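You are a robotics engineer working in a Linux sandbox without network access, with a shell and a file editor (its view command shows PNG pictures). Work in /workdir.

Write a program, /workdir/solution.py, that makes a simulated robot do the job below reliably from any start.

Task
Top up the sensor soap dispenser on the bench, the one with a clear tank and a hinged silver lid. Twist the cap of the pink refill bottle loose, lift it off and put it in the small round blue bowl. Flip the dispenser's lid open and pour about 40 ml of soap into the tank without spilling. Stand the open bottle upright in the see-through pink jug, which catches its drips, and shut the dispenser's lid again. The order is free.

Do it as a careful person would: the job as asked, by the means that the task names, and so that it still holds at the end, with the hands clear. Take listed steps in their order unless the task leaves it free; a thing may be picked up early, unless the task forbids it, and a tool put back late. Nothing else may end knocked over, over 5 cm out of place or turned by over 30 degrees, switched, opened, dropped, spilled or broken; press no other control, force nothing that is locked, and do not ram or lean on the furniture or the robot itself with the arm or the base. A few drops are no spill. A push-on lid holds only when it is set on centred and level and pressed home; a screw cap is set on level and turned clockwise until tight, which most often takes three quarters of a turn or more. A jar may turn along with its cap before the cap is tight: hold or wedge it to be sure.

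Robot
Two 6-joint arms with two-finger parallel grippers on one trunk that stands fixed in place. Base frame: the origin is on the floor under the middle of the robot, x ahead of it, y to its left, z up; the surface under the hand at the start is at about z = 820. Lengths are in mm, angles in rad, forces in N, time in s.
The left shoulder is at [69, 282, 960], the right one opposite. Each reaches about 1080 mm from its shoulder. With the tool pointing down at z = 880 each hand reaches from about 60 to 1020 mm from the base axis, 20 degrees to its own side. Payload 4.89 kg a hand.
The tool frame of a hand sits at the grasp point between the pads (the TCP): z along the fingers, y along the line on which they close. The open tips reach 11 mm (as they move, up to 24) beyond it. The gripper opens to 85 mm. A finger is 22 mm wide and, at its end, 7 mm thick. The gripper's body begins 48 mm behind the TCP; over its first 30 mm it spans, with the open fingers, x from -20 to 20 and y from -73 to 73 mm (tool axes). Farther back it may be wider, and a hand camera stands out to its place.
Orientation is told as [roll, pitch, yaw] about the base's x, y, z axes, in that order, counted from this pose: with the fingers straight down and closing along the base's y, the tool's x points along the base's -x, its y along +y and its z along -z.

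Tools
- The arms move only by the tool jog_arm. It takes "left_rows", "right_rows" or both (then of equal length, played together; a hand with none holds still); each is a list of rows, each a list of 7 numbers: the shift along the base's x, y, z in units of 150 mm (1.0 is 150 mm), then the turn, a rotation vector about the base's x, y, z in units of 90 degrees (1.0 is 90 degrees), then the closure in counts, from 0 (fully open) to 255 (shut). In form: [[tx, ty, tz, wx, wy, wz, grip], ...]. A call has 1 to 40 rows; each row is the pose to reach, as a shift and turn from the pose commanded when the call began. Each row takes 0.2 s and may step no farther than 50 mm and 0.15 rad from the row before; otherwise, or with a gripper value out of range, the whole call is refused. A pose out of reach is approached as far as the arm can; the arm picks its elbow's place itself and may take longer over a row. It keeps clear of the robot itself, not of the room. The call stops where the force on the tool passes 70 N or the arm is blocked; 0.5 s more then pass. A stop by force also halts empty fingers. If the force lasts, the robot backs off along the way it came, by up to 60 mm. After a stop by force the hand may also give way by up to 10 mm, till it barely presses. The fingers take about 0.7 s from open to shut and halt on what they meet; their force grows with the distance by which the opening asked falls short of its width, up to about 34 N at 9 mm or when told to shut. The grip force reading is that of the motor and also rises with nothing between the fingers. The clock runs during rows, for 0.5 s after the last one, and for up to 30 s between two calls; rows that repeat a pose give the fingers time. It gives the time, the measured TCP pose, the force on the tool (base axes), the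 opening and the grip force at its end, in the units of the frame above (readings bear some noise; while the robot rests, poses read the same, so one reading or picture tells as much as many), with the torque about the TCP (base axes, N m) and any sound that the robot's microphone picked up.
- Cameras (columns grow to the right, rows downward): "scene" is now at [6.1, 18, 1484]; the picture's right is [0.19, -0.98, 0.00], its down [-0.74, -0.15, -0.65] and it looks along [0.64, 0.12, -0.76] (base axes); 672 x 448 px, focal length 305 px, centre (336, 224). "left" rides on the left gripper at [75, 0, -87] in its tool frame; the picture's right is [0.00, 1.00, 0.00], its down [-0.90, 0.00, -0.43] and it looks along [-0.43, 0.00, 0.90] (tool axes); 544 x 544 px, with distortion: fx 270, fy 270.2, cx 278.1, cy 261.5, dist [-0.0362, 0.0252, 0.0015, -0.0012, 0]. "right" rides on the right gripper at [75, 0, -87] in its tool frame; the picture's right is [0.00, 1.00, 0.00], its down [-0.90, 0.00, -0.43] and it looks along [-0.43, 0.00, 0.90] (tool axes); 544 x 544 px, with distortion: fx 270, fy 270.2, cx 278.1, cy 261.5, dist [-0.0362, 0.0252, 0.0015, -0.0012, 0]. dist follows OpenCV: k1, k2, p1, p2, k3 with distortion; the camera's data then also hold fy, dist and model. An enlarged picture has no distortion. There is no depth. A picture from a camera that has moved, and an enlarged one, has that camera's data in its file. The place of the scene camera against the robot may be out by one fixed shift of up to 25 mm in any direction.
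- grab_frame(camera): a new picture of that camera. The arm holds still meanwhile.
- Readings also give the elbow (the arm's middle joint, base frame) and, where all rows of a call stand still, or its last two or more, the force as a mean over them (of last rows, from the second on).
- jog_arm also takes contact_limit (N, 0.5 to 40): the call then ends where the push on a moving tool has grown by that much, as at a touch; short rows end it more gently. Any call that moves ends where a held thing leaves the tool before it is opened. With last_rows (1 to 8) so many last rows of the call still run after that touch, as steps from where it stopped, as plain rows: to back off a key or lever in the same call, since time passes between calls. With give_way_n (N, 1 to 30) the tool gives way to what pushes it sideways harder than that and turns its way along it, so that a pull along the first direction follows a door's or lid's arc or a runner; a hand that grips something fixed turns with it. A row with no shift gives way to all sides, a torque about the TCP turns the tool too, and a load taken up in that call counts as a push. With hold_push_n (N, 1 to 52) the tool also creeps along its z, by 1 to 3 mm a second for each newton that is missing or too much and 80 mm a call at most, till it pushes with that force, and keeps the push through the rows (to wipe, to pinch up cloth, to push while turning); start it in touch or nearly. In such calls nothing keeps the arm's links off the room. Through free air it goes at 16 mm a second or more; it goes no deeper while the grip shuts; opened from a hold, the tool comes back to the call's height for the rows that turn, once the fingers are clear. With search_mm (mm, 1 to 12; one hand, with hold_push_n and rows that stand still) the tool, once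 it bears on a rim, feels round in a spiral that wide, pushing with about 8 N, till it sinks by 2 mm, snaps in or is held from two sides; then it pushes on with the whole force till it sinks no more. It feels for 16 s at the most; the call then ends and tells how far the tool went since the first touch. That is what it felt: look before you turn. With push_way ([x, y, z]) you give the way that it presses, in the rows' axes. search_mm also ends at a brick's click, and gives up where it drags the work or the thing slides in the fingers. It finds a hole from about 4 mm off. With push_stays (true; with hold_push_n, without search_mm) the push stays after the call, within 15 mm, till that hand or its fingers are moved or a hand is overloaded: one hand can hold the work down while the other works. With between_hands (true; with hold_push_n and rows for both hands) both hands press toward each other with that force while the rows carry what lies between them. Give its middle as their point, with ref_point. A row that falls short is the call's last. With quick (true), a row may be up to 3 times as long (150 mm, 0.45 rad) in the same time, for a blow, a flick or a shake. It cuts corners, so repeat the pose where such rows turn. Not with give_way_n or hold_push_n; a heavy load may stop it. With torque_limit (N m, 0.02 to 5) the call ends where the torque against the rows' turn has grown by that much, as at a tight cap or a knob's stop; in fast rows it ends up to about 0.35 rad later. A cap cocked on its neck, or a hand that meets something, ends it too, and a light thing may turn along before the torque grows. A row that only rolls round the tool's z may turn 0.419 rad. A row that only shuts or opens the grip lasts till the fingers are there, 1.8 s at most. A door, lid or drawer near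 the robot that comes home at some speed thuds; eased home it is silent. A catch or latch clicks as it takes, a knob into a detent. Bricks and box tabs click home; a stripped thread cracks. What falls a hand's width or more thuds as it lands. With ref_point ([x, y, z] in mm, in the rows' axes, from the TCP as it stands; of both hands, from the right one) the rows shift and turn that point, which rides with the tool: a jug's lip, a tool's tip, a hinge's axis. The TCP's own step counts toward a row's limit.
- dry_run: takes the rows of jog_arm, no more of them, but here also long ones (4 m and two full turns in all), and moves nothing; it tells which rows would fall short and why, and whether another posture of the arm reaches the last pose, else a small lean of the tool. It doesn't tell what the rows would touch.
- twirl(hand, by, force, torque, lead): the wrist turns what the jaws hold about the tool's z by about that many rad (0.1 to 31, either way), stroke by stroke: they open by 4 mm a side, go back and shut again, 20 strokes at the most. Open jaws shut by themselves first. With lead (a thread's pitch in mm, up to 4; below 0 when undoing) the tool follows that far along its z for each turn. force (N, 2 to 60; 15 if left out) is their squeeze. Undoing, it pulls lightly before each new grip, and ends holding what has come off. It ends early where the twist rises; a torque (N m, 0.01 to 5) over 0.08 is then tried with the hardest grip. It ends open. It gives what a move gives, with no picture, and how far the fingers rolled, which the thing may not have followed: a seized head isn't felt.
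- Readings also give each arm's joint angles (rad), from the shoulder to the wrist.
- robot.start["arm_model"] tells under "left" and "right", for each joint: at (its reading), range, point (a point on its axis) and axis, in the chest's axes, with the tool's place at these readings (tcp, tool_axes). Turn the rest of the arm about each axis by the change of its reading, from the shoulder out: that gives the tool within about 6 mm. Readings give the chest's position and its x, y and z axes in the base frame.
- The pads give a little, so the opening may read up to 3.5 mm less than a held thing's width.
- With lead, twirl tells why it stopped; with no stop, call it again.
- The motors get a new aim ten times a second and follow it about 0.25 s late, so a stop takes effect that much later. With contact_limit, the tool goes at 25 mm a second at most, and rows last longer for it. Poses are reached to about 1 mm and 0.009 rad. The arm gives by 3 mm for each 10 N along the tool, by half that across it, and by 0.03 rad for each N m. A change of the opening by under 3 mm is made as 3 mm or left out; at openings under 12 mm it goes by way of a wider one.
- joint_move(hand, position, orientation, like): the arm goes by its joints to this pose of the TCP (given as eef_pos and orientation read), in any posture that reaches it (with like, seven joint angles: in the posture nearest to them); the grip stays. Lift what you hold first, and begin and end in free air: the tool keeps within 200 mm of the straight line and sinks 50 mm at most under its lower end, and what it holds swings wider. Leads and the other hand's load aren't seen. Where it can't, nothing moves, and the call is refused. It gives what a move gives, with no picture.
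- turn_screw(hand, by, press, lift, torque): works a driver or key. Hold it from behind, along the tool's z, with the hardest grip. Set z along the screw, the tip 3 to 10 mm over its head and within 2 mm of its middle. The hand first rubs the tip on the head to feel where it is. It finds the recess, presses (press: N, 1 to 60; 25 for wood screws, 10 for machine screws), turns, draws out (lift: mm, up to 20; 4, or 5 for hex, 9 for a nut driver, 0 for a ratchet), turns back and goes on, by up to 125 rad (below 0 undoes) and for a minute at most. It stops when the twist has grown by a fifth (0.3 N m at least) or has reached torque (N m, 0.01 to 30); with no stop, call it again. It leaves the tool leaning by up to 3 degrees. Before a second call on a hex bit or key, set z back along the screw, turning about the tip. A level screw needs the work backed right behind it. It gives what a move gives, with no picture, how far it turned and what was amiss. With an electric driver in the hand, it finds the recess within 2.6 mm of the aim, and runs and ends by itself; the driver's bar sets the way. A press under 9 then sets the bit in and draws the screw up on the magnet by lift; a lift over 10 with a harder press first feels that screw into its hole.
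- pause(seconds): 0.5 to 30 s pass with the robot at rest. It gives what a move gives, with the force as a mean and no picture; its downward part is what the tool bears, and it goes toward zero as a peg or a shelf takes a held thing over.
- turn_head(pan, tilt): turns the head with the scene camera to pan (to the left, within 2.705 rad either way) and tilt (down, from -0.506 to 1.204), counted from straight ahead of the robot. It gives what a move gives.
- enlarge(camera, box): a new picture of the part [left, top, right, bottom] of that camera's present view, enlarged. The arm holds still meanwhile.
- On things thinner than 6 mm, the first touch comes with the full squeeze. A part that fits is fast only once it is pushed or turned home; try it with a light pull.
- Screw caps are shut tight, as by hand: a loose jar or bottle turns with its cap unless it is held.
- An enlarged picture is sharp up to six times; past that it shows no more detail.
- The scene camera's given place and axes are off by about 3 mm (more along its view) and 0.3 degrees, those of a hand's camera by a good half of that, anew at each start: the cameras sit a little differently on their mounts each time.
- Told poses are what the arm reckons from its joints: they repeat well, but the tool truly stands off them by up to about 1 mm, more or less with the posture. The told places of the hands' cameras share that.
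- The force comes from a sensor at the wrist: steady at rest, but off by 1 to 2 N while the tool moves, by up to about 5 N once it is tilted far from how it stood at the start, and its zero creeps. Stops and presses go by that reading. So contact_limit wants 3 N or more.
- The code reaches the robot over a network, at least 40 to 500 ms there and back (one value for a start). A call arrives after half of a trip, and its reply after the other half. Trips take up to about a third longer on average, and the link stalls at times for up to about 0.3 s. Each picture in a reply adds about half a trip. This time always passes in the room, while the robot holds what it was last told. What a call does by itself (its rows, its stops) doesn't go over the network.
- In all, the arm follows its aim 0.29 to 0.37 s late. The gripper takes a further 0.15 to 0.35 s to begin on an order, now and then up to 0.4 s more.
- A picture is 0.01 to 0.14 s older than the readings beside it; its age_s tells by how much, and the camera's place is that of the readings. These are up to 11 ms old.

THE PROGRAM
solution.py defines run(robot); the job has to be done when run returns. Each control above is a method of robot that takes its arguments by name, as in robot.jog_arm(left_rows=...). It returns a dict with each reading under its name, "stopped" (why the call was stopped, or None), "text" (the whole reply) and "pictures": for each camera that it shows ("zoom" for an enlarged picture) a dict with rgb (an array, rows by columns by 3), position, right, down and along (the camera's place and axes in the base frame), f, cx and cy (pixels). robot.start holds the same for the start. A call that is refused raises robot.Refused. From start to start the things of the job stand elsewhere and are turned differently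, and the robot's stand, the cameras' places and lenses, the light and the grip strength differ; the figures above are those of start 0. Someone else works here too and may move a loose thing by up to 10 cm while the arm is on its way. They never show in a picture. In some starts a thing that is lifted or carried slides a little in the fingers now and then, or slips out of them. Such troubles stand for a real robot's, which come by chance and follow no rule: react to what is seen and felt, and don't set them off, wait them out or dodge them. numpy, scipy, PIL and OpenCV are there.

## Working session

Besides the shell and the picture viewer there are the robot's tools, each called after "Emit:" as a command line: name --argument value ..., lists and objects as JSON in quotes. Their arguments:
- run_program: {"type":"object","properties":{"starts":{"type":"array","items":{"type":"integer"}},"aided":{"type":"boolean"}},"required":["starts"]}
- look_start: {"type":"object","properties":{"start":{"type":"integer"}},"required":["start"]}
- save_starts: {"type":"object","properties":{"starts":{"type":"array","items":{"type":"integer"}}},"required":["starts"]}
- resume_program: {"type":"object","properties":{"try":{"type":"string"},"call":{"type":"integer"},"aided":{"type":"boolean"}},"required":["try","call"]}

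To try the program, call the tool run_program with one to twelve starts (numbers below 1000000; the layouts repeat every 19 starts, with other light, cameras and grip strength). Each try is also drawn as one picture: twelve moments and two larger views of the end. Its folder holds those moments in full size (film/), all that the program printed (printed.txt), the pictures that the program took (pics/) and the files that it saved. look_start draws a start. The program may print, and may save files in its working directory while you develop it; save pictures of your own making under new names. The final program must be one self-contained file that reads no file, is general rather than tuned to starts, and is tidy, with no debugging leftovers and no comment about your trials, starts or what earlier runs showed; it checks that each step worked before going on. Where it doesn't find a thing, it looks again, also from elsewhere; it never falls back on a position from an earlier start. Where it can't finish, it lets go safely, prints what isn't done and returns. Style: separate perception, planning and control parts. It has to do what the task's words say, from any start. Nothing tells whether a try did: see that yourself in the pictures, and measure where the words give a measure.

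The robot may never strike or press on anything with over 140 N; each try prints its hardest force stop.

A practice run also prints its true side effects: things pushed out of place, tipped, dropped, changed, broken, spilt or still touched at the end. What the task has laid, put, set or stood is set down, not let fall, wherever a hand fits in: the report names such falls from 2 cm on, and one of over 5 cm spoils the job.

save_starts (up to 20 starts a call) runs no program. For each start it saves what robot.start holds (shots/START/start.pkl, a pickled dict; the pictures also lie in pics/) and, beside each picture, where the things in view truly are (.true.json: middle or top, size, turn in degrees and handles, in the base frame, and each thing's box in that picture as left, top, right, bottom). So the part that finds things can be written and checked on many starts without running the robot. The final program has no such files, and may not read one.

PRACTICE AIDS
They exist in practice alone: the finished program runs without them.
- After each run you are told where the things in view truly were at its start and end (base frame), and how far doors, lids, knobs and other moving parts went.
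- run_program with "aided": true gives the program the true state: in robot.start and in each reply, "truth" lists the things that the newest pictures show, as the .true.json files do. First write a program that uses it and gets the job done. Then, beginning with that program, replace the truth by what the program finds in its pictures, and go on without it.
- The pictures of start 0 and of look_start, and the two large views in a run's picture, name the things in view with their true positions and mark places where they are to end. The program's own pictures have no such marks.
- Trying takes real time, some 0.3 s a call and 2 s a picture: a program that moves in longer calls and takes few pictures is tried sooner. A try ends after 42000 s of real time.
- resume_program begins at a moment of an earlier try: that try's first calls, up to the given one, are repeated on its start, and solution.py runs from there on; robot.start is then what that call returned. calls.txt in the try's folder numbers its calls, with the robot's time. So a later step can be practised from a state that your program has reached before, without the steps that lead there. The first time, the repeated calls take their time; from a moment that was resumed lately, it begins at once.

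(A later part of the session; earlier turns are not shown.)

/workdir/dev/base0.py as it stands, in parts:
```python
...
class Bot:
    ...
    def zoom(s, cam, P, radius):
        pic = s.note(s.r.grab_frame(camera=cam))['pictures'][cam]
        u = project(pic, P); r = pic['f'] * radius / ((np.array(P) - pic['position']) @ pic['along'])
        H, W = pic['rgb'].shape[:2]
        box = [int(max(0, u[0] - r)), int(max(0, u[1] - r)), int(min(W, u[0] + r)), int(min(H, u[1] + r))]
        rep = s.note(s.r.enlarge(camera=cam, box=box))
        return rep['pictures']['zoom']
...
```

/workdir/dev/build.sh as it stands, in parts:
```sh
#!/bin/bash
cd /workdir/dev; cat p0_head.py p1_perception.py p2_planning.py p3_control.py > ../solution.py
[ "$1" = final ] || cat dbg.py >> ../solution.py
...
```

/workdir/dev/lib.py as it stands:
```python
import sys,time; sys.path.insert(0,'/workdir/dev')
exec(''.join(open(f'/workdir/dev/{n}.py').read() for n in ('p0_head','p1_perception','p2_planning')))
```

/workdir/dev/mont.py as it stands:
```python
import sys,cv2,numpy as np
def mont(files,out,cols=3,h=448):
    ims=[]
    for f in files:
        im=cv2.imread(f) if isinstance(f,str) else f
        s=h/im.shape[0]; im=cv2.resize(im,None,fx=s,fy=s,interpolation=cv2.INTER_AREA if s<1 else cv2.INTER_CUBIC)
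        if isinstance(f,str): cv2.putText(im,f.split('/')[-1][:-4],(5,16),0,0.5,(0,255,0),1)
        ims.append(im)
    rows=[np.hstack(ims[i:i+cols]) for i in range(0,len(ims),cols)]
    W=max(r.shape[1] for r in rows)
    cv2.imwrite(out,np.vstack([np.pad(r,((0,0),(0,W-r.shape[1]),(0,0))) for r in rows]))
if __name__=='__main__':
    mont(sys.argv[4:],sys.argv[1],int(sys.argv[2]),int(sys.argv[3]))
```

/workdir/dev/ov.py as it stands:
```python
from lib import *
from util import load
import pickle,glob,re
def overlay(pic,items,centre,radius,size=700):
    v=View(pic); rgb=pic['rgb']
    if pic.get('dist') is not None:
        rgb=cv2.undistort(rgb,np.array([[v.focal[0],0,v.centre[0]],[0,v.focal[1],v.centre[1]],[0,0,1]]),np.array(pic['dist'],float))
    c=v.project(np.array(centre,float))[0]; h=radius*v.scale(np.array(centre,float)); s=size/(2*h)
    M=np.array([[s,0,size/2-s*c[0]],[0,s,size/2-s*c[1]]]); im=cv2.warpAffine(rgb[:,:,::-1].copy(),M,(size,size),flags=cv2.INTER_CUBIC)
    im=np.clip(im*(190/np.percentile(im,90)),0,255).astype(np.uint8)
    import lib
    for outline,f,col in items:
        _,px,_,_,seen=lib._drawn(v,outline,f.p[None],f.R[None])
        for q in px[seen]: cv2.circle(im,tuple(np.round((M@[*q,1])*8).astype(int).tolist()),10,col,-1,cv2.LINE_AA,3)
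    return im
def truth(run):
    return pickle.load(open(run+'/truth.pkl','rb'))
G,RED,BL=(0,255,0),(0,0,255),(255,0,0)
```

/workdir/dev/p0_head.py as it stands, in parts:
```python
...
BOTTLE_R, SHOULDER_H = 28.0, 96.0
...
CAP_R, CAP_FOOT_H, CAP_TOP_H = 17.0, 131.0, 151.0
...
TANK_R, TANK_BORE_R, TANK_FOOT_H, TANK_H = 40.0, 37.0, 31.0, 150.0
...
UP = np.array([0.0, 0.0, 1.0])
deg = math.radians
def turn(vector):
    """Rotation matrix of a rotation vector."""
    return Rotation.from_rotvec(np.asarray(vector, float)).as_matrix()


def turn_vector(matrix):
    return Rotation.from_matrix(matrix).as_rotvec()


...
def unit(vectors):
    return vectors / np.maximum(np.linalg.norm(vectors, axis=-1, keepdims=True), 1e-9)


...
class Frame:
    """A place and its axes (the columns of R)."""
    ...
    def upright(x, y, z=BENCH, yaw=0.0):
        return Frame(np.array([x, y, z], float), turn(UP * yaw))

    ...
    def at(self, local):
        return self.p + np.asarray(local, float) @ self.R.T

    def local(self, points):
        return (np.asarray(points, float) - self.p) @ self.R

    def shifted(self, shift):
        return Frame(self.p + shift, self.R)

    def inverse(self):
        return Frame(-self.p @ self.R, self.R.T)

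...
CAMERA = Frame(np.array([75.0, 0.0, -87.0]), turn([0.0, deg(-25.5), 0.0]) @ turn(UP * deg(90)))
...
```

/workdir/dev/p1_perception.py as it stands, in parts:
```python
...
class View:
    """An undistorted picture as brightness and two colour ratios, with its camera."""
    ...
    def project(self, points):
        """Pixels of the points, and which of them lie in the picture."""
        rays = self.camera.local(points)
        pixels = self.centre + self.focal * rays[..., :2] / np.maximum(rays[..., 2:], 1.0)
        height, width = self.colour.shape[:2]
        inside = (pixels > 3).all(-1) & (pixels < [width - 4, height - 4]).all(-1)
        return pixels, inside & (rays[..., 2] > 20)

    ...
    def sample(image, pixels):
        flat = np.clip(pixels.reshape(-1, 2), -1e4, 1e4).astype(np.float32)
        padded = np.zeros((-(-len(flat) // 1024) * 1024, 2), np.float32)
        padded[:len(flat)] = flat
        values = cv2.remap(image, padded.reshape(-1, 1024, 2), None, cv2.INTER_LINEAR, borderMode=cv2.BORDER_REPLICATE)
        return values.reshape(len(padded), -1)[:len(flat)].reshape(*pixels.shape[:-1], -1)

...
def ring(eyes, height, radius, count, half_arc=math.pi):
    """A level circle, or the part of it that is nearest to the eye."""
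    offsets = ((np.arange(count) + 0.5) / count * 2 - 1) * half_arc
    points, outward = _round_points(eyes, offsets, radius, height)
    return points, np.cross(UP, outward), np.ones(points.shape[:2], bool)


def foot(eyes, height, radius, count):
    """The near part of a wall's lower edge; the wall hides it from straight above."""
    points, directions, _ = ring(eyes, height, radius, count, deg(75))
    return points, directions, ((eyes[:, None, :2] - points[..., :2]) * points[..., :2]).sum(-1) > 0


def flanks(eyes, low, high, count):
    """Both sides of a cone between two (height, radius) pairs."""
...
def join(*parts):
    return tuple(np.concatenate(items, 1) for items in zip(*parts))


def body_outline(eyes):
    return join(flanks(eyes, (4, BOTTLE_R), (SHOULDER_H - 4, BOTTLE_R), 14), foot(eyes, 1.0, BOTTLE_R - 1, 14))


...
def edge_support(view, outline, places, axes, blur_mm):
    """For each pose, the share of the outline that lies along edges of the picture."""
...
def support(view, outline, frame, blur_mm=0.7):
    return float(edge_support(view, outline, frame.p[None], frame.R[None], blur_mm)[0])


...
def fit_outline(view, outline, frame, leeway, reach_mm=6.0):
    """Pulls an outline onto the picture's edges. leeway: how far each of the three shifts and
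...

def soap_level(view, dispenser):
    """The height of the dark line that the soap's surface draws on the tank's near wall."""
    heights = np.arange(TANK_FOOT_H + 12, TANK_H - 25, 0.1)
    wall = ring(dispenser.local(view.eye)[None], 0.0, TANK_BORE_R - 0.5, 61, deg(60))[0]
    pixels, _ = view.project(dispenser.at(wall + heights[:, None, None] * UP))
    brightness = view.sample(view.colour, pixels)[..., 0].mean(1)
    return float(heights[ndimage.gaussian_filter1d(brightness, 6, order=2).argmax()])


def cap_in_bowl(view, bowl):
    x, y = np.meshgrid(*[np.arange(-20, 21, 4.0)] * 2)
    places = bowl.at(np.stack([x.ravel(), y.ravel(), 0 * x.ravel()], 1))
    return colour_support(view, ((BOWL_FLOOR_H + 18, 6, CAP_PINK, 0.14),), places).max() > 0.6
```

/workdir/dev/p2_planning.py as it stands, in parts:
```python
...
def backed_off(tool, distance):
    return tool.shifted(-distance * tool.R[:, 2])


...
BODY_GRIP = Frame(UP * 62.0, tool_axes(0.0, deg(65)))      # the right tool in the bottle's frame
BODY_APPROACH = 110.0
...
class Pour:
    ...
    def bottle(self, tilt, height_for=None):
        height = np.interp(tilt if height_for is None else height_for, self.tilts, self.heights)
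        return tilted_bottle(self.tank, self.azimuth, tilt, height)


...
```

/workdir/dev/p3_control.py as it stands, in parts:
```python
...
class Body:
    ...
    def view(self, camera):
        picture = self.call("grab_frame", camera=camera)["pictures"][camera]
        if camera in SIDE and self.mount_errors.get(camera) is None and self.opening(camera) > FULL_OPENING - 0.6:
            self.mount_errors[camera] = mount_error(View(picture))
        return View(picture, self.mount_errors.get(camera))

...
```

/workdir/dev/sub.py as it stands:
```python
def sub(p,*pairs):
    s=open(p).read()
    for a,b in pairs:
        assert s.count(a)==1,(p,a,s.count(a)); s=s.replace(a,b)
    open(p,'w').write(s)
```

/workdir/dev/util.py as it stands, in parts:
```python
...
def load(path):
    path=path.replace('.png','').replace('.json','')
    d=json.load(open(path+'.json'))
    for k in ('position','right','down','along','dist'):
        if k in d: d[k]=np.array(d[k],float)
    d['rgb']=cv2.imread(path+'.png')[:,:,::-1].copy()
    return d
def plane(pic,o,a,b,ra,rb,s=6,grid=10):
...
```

View /workdir/v/a.png

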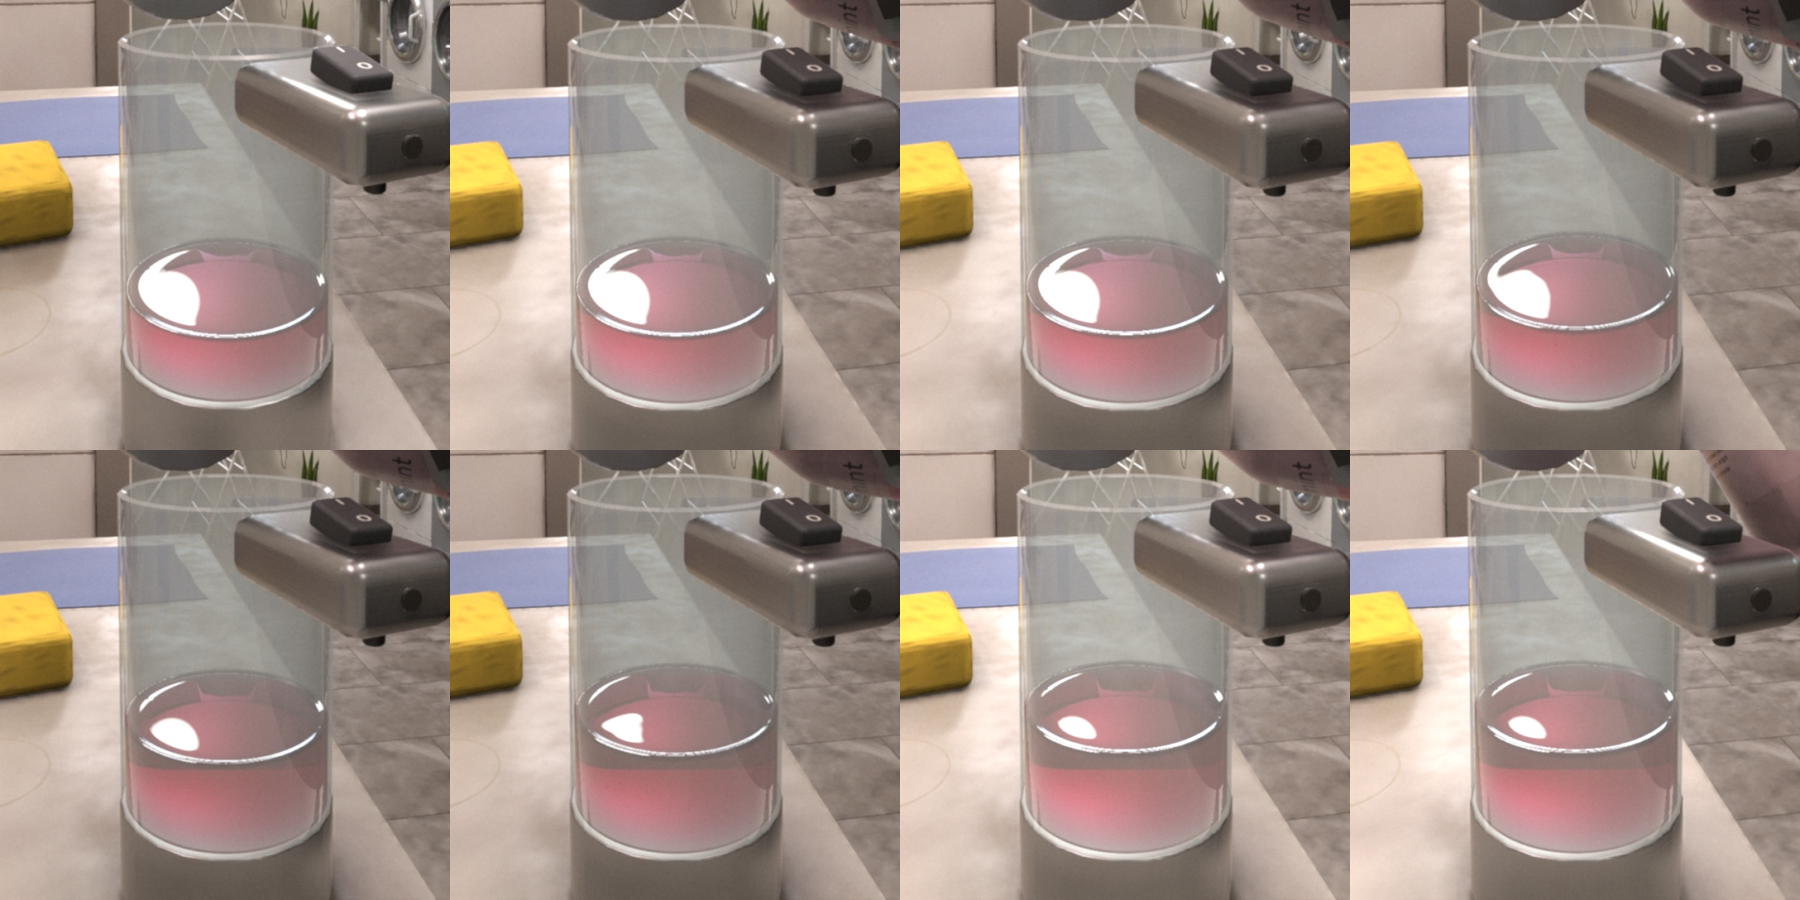

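```bash
cd /workdir/dev; python3 - <<'E'
from sub import sub
s=open('p1_perception.py').read()
old=s[s.index("def soap_level("):s.index("def cap_in_bowl(")]
sub('p1_perception.py',(old,'''class Gauge:
    """Follows the meniscus up the tank's near wall, in the pictures of a camera that stands still."""
    STEP = 0.1
    ML_PER_MM = math.pi * TANK_BORE_R ** 2 / 1000

    def __init__(self, view, dispenser):
        heights = np.arange(TANK_FOOT_H + 7, TANK_H - 20, self.STEP)
        arc = ring(dispenser.local(view.eye)[None], 0.0, TANK_BORE_R - 0.5, 61, deg(60))[0]
        self.wall = dispenser.at(arc + heights[:, None, None] * UP)
        lines, half = self._level_lines(view), round(3.5 / self.STEP)
        strength = ndimage.gaussian_filter1d((lines.mean(1) ** 2).sum(1), 1.0 / self.STEP)
        self.first = int(strength[2 * half:-2 * half].argmax()) + half
        self.meniscus = lines[self.first:self.first + 2 * half]

    def _level_lines(self, view):
        wall = view.sample(view.colour, view.project(self.wall)[0]) * view.CHANNEL_GAIN
        lines = ndimage.gaussian_filter(wall, (0.6 / self.STEP, 1.5, 0), order=(2, 0, 0)) / self.STEP ** 2
        return np.tanh(lines / 0.15).astype(np.float32)

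    def read(self, view):
        """The ml that have been added since the first picture, and how sure that is (0 to 1)."""
        match = cv2.matchTemplate(self._level_lines(view), self.meniscus, cv2.TM_CCORR_NORMED)[:, 0]
        return (int(match.argmax()) - self.first) * self.STEP * self.ML_PER_MM, float(match.max())


def slid_bottle(view, outline, bottle, pads):
    """The frame of a bottle that may have slid and turned between the pads (pads: a frame whose
    y is the line on which they close), and its support."""
    x, z, angles = (a.ravel() for a in np.meshgrid(np.arange(-12, 13, 2.0), np.arange(-16, 17, 2.0), np.arange(-14, 15, 2.0)))
    turns = Rotation.from_rotvec(np.outer(np.radians(angles), pads.R[:, 1])).as_matrix()
    across = np.cross(pads.R[:, 1], bottle.R[:, 2])
    places = pads.p + turns @ (bottle.p - pads.p) + np.outer(x, across) + np.outer(z, bottle.R[:, 2])
    scores = edge_support(view, outline, places, turns @ bottle.R, 1.0) - 3e-4 * (x ** 2 + z ** 2 + angles ** 2)
    best = scores.argmax()
    axis = turns[best] @ bottle.R[:, 2]
    side = unit(np.cross(axis, across))
    found = Frame(places[best], np.column_stack([np.cross(side, axis), side, axis]))
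    fitted, score = fit_outline(view, outline, found, (4, 1.5, 4, 0.01, 0.05, 0), 2.0)
    return fitted * found.inverse() * Frame(places[best], turns[best] @ bottle.R), score


'''))
E
cat > t_gauge.py <<'E'
from ov import *
for run in sys.argv[1:]:
    log=open(run+'/log.txt').read(); m=re.search(r'pinpoint open dispenser score \S+ \[(\S+), (\S+)\]',log)
    if not m: continue
    D=Frame.upright(float(m[1]),float(m[2])); fs=sorted(glob.glob(run+'/pics/*zoom.png'))
    if not fs: continue
    vs=[View(load(f),None,np.zeros(3,np.float32)) for f in fs]; g=Gauge(vs[0],D); r=np.array([g.read(v) for v in vs])
    print(run[-12:],'first',round(TANK_FOOT_H+7+g.first*.1+3.5,1),'minsure',r[:,1].min().round(2),' '.join(f'{x:.1f}' for x in r[:,0] if abs(x)>0.5),'| stand',np.round([support(vs[k],stand_outline,D) for k in (0,-2)],2))
E
python3 t_gauge.py ../runs/016*
cat > t_held.py <<'E'
from ov import *
def true_frame(things):
    d={t['name']:t for t in things}; return d.get('soap refill bottle')
ims=[]
for run in sys.argv[1:]:
    T=truth(run)
    for f in sorted(glob.glob(run+'/pics/*right.png')):
        p=load(f); v=View(p)
        ks=[k for k in T if np.linalg.norm(Frame(*T[k][1]['right'][:2]).at(CAMERA.p)-v.eye)<2.5 and 50<T[k][1]['right'][2]<60 and true_frame(T[k][0])]
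        if not ks: continue
        k=ks[0]; tool=Frame(*T[k][1]['right'][:2]); B=tool*BODY_GRIP.inverse(); t=true_frame(T[k][0])
        g,s=slid_bottle(v,body_outline,B,tool); rel=B.inverse()*g
        print(run[-11:],f[-13:],f'{s:.2f}','est centre',rel.at(UP*74).round(1),'tilt',np.degrees(turn_vector(rel.R)).round(1),'true',B.local(t['centre']).round(1),t['tilt'])
        ims.append(overlay(p,[(body_outline,g,G),(body_outline,B,RED)],B.at(UP*40),60,400))
from mont import mont
mont(ims[:8],'../v/a.png',4,400)
E
python3 t_held.py ../runs/016*
```

```text
s/016_start2 first 55.5 minsure 0.88 1.7 6.0 9.5 12.5 15.1 16.8 19.8 22.8 24.9 25.8 28.0 29.2 32.3 34.0 35.7 38.3 38.3 | stand [0.42 0.39]
s/016_start7 first 55.3 minsure 0.79 0.9 0.9 0.9 0.9 2.2 6.0 7.7 15.5 21.1 25.4 29.2 32.3 34.4 36.6 38.3 40.0 51.6 56.3 56.3 | stand [0.24 0.29]
s/016_start8 first 54.2 minsure 0.81 0.9 5.6 7.7 11.2 13.3 15.5 17.6 20.2 21.5 23.7 25.4 26.7 29.2 31.0 32.7 35.7 37.4 37.8 | stand [0.49 0.48]
/016_start2 054_right.png 0.61 est centre [-2.5 -0.8 75. ] tilt [ 0.  -1.8  0. ] true [-0.4 -0.5 74.3] 0
/016_start2 185_right.png 0.62 est centre [-8.9 -0.8 77.4] tilt [ 0.  -2.6  0. ] true [-0.4 -0.5 74.3] 0
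/016_start5 052_right.png 0.70 est centre [-1.4  1.4 75.1] tilt [-0.2 -2.2 -0. ] true [ 0.5 -0.4 74.4] 0
/016_start7 055_right.png 0.71 est centre [-2.4  0.3 74.6] tilt [-0.  -3.8 -0. ] true [ 0.5 -0.  73.4] 0
/016_start7 190_right.png 0.68 est centre [-0.4  0.8 70.5] tilt [-0.2 -6.4 -0. ] true [ 0.5 -0.  73.4] 0
/016_start8 054_right.png 0.66 est centre [ 3.8  0.2 72.5] tilt [-0.1  1.  -0. ] true [-0.   0.1 75.1] 0
/016_start8 189_right.png 0.68 est centre [ 4.4  0.2 74.2] tilt [-0.   1.6  0. ] true [-0.   0.1 75.1] 0
```

View /workdir/v/a.png

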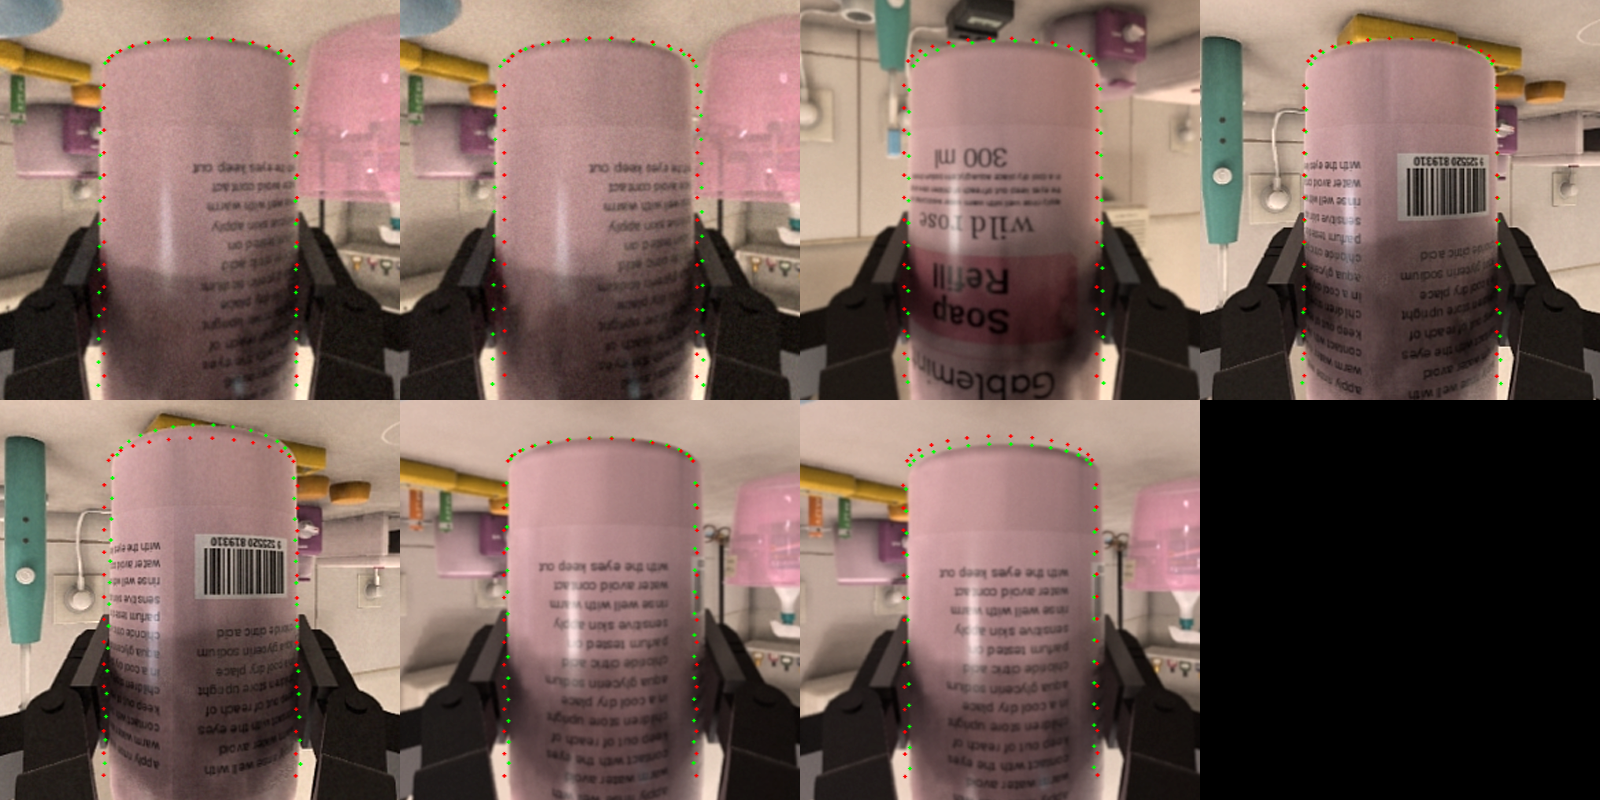

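```bash
cd /workdir/dev; python3 - <<'E'
from sub import sub
s=open('p1_perception.py').read()
old=s[s.index("class Gauge:"):s.index("def cap_in_bowl(")]
sub('p1_perception.py',(old,'''def wall_lines(view, frame, radius, heights):
    """The near wall of a cylinder, unrolled and filtered so that lines round its axis stand out."""
    arc = ring(frame.local(view.eye)[None], 0.0, radius, 61, deg(55))[0]
    pixels, _ = view.project(frame.at(arc + heights[:, None, None] * UP))
    step = heights[1] - heights[0]
    lines = ndimage.gaussian_filter(view.sample(view.colour, pixels) * view.CHANNEL_GAIN, (0.6 / step, 1.2, 0), order=(2, 0, 0))
    return np.tanh(lines / step ** 2 / 0.15).astype(np.float32)


def best_row(lines, pattern):
    """How well a pattern fits at best among the lines (0 to 1), and from which row on."""
    match = cv2.matchTemplate(lines, pattern, cv2.TM_CCORR_NORMED)[:, 0]
    return float(match.max()), int(match.argmax())


class Gauge:
    """Follows the meniscus up the tank's near wall, in the pictures of a camera that stands still."""
    STEP = 0.1
    HEIGHTS = np.arange(TANK_FOOT_H + 5, TANK_H - 20, STEP)

    def __init__(self, view, dispenser):
        self.dispenser = dispenser
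        lines, half = wall_lines(view, dispenser, TANK_BORE_R, self.HEIGHTS), round(3.5 / self.STEP)
        strength = ndimage.gaussian_filter1d((lines.mean(1) ** 2).sum(1), 1.0 / self.STEP)
        self.first = int(strength[2 * half:-2 * half].argmax()) + half
        self.meniscus = lines[self.first:self.first + 2 * half]

    def read(self, view):
        """The ml that have been added since the first picture, and how sure that is."""
        score, row = best_row(wall_lines(view, self.dispenser, TANK_BORE_R, self.HEIGHTS), self.meniscus)
        return (row - self.first) * self.STEP * math.pi * TANK_BORE_R ** 2 / 1000, score


class Label:
    """Follows the print of a held bottle, which may slide and turn in the fingers in its x-z plane."""
    STEP, SLIDE = 0.3, 21.0

    def __init__(self, view, bottle):
        self.print = wall_lines(view, bottle, BOTTLE_R, np.arange(3, 72, self.STEP))

    def locate(self, view, bottle):
        """The frame of the bottle that was last known to be at this one, and how sure that is."""
        heights = np.arange(3 - self.SLIDE, 72 + self.SLIDE, self.STEP)
        for step, count in ((2.5, 5), (1.0, 2), (0.4, 2)):
            options = []
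            for shift, angle in itertools.product(step * np.arange(-count, count + 1), repeat=2):
                R = turn([0.0, deg(angle), 0.0])
                trial = bottle * Frame([shift, 0.0, 40.0] - R @ (40.0 * UP), R)
                options.append((*best_row(wall_lines(view, trial, BOTTLE_R, heights), self.print), trial))
            score, row, bottle = max(options, key=lambda option: option[0])
            bottle = bottle.shifted(bottle.R[:, 2] * (row * self.STEP - self.SLIDE))
        return bottle, score


def hanging_bottle(view, bottle):
    """The frame of a bottle that hangs by its cap, as seen along its x, and its support. It may
    have slid down and swung aside."""
    drops, angles = (a.ravel() for a in np.meshgrid(np.arange(-6, 17, 1.5), np.radians(np.arange(-16, 16.1, 1.0))))
    axes = bottle.R @ Rotation.from_rotvec(np.outer(angles, [1.0, 0.0, 0.0])).as_matrix()
    places = bottle.at(UP * CAP_FOOT_H) - axes[:, :, 2] * (CAP_FOOT_H + drops[:, None])
    best = edge_support(view, hanging_outline, places, axes, 1.5).argmax()
    return fit_outline(view, hanging_outline, Frame(places[best], axes[best]), (1, 3, 3, 0.03, 0, 0), 3.0)


'''),
('''def body_outline(eyes):
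    return join(flanks(eyes, (4, BOTTLE_R), (SHOULDER_H - 4, BOTTLE_R), 14), foot(eyes, 1.0, BOTTLE_R - 1, 14))
''','''def hanging_outline(eyes):
    return join(flanks(eyes, (104, 27), (124, 16), 4), flanks(eyes, (4, BOTTLE_R), (SHOULDER_H, BOTTLE_R), 10),
                foot(eyes, 0.5, BOTTLE_R - 1, 14))
'''))
E
python3 t_gauge.py ../runs/016*
cat > t_held.py <<'E'
from ov import *
def true_frame(things): return {t['name']:t for t in things}.get('soap refill bottle')
ims=[]
for run in sys.argv[1:]:
    T=truth(run); lab=None; ks=sorted(k for k in T)
    fs=sorted(glob.glob(run+'/pics/*.png')); fs=[f for f in fs if not f.split('/')[-1].startswith('000')]
    assert len(fs)==len(ks),(len(fs),len(ks))
    for f,k in zip(fs,ks):
        if 'right' not in f: continue
        p=load(f); v=View(p); tool=Frame(*T[k][1]['right'][:2]); op=T[k][1]['right'][2]; t=true_frame(T[k][0]); B=tool*BODY_GRIP.inverse()
        if op>80 and 30<T[k][1]['left'][2]<36:
            B=backed_off(tool,-BODY_APPROACH)*BODY_GRIP.inverse(); g,s=hanging_bottle(v,B); kind='hang'
            ims.append(overlay(p,[(hanging_outline,g,G)],B.at(UP*70),90,400))
        elif 50<op<57:
            if lab is None: lab=Label(v,B); continue
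            t0=time.time(); g,s=lab.locate(v,B); kind=f'label {time.time()-t0:.1f}s'
        else: continue
        rel=B.inverse()*g
        print(run[-11:],f[-13:],kind,f'{s:.2f}','est centre',rel.at(UP*74).round(1),'tilt',np.degrees(turn_vector(rel.R)).round(1),'true',t and B.local(t['centre']).round(1),t and t['tilt'])
from mont import mont
mont(ims[:8],'../v/a.png',4,400)
E
python3 t_held.py ../runs/016* ../runs/015*
```

```text
s/016_start2 first 57.8 minsure 0.87 1.3 6.0 9.0 12.5 15.1 16.8 19.8 22.4 24.9 25.8 28.0 29.2 31.8 34.0 35.7 37.8 37.8 | stand [0.42 0.39]
s/016_start7 first 57.6 minsure 0.79 0.9 0.9 0.9 0.9 2.2 6.0 7.7 15.5 21.1 25.4 29.2 32.3 34.4 36.6 37.8 40.0 51.6 55.9 56.3 | stand [0.24 0.29]
s/016_start8 first 56.5 minsure 0.8 0.9 5.6 7.7 11.2 13.3 15.5 17.6 19.8 21.1 23.7 25.4 26.7 29.2 31.0 32.7 35.7 37.0 37.8 | stand [0.49 0.48]
/016_start2 044_right.png hang 0.79 est centre [ 0.2  0.4 75. ] tilt [ 0.9 -0.  -0. ] true [-0.6  0.8 74.9] 0
/016_start2 185_right.png label 1.0s 0.61 est centre [ 0.1  0.  73.1] tilt [-0.   0.8 -0. ] true [-0.1 -0.6 73.6] 0
/016_start5 043_right.png hang 0.75 est centre [ 0.   2.  75.1] tilt [1.8 0.  0. ] true [ 0.9  1.8 74.4] 0
/016_start7 045_right.png hang 0.78 est centre [ 0.   0.8 72.1] tilt [-0.1  0.   0. ] true [ 0.6  0.1 73.2] 0
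/016_start7 190_right.png label 1.0s 0.78 est centre [ 2.5 -0.  69.5] tilt [-0. -1. -0.] true [ 3.3 -0.5 68.9] 2
/016_start8 045_right.png hang 0.82 est centre [ 0.1  0.1 73.7] tilt [ 0.7 -0.  -0. ] true [-0.7  0.  73.9] 0
/016_start8 189_right.png label 1.0s 0.93 est centre [ 0.5  0.  73.7] tilt [0.  0.8 0. ] true [ 1.2  0.1 75.4] 1
/015_start1 045_right.png hang 0.76 est centre [ 0.1 -1.  77.9] tilt [ 0.1 -0.   0. ] true [ 0.8 -0.3 73.9] 0
/015_start2 044_right.png hang 0.79 est centre [ 0.1  0.8 73.5] tilt [-0.2 -0.   0. ] true [-0.2  1.4 73.1] 1
/015_start3 043_right.png hang 0.84 est centre [-0.  -1.2 76. ] tilt [-0.7  0.  -0. ] true [ 0.7 -0.4 74.5] 0
/015_start4 044_right.png hang 0.72 est centre [ 0.1  1.8 76.2] tilt [ 0.7  0.  -0. ] true [ 0.2  2.4 73.5] 0
```

```bash
cd /workdir/dev && ls -la && cat build.sh && cat p0_head.py
```

```text
total 200
drwxr-xr-x 2 agent agent  4096 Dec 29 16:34 .
drwxr-xr-x 9 agent agent  4096 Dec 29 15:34 ..
-rw-r--r-- 1 agent agent  4136 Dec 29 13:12 base0.py
-rwxr-xr-x 1 agent agent   257 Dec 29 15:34 build.sh
-rw-r--r-- 1 agent agent  4398 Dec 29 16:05 dbg.py
-rw-r--r-- 1 agent agent   790 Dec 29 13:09 e1.py
-rw-r--r-- 1 agent agent  1372 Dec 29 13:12 e2.py
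-rw-r--r-- 1 agent agent  2163 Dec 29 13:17 e3.py
-rw-r--r-- 1 agent agent  1826 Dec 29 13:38 e4.py
-rw-r--r-- 1 agent agent  1847 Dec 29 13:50 e5.py
-rw-r--r-- 1 agent agent  1819 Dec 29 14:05 e5h.py
-rw-r--r-- 1 agent agent   292 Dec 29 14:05 e6.py
-rw-r--r-- 1 agent agent   298 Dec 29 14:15 e7.py
-rw-r--r-- 1 agent agent   701 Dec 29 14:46 e8.py
-rw-r--r-- 1 agent agent  2055 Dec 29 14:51 e9.py
-rw-r--r-- 1 agent agent   942 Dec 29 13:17 kin0.py
-rw-r--r-- 1 agent agent   153 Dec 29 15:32 lib.py
-rw-r--r-- 1 agent agent  1271 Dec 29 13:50 lv.py
-rw-r--r-- 1 agent agent   663 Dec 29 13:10 mont.py
-rw-r--r-- 1 agent agent   962 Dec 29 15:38 ov.py
-rw-r--r-- 1 agent agent  3045 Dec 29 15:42 p0_head.py
-rw-r--r-- 1 agent agent 20609 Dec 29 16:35 p1_perception.py
-rw-r--r-- 1 agent agent 15626 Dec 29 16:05 p2_planning.py
-rw-r--r-- 1 agent agent 18370 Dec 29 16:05 p3_control.py
-rw-r--r-- 1 agent agent   443 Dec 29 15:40 seg.pkl
-rw-r--r-- 1 agent agent  1157 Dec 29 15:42 shots.py
-rwxr-xr-x 1 agent agent   459 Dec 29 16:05 show.sh
-rw-r--r-- 1 agent agent   151 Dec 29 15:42 sub.py
-rw-r--r-- 1 agent agent  1468 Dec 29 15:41 t_bias.py
-rw-r--r-- 1 agent agent   626 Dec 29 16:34 t_gauge.py
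-rw-r--r-- 1 agent agent  1229 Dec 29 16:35 t_held.py
-rw-r--r-- 1 agent agent  2928 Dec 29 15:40 t_mount.py
-rw-r--r-- 1 agent agent  2172 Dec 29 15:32 t_plan.py
-rw-r--r-- 1 agent agent   702 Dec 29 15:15 t_survey.py
-rw-r--r-- 1 agent agent  1209 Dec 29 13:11 util.py
-rw-r--r-- 1 agent agent   318 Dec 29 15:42 x1.py
#!/bin/bash
cd /workdir/dev; cat p0_head.py p1_perception.py p2_planning.py p3_control.py > ../solution.py
[ "$1" = final ] || cat dbg.py >> ../solution.py
[ -n "$2" ] && cat $2 >> ../solution.py
python3 -m py_compile ../solution.py && wc -l ../solution.py
"""Top up the sensor soap dispenser from the pink refill bottle.

The right hand flips the lid open, holds the bottle, pours, and shuts the lid.
The left hand fetches the bottle, undoes the cap, lays it in the bowl, watches
the soap level through the tank's wall, and stands the bottle in the jug.

Parts: PERCEPTION (where things are), PLANNING (where the hands can go) and
CONTROL (moves, and the checked steps of the job). Units: mm, rad, N, ml.
"""
import itertools
import math
from dataclasses import dataclass, replace

import cv2
import numpy as np
from scipy import ndimage
from scipy.spatial.distance import cdist
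from scipy.spatial.transform import Rotation

DOSE_ML = 40.0
BENCH = 820.0

# Shapes of the things; heights count from a thing's foot.
BOTTLE_R, SHOULDER_H = 28.0, 96.0
COLLAR_H, NECK_R, MOUTH_H = 128.0, 14.3, 148.0
CAP_R, CAP_FOOT_H, CAP_TOP_H = 17.0, 131.0, 151.0
BOWL_R, BOWL_H, BOWL_FLOOR_H = 41.3, 40.0, 9.0
JUG_R, JUG_FOOT_R, JUG_H, JUG_FLOOR_H, JUG_HANDLE_R = 63.5, 50.0, 114.0, 4.0, 102.0
# The dispenser's own x runs from the tank's axis along the spout.
TANK_R, TANK_BORE_R, TANK_FOOT_H, TANK_H = 40.0, 37.0, 31.0, 150.0
LID_R, LID_H = 39.5, 157.0
HINGE = np.array([-40.0, 0.0, 152.0])
LID_OPEN = math.radians(97)

UP = np.array([0.0, 0.0, 1.0])
deg = math.radians


def turn(vector):
    """Rotation matrix of a rotation vector."""
    return Rotation.from_rotvec(np.asarray(vector, float)).as_matrix()


def turn_vector(matrix):
    return Rotation.from_matrix(matrix).as_rotvec()


def heading(azimuth):
    return np.array([math.cos(azimuth), math.sin(azimuth), 0.0])


def wrap(angle):
    return (angle + math.pi) % (2 * math.pi) - math.pi


def unit(vectors):
    return vectors / np.maximum(np.linalg.norm(vectors, axis=-1, keepdims=True), 1e-9)


@dataclass(frozen=True)
class Frame:
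    """A place and its axes (the columns of R)."""
    p: np.ndarray
    R: np.ndarray

    @staticmethod
    def upright(x, y, z=BENCH, yaw=0.0):
        return Frame(np.array([x, y, z], float), turn(UP * yaw))

    @property
    def yaw(self):
        return math.atan2(self.R[1, 0], self.R[0, 0])

    @property
    def tilt(self):
        return math.acos(min(1.0, max(-1.0, self.R[2, 2])))

    def at(self, local):
        return self.p + np.asarray(local, float) @ self.R.T

    def local(self, points):
        return (np.asarray(points, float) - self.p) @ self.R

    def shifted(self, shift):
        return Frame(self.p + shift, self.R)

    def inverse(self):
        return Frame(-self.p @ self.R, self.R.T)

    def __mul__(self, other):
        return Frame(self.at(other.p), self.R @ other.R)


# A hand's camera (right, down, along) in its tool frame.
CAMERA = Frame(np.array([75.0, 0.0, -87.0]), turn([0.0, deg(-25.5), 0.0]) @ turn(UP * deg(90)))


def lid_frame(angle):
    """Carries points of the shut lid to where they are at this angle (dispenser's frame)."""
    R = turn([0.0, -angle, 0.0])
    return Frame(HINGE - R @ HINGE, R)


class Trouble(Exception):
    """A step did not work out."""
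```

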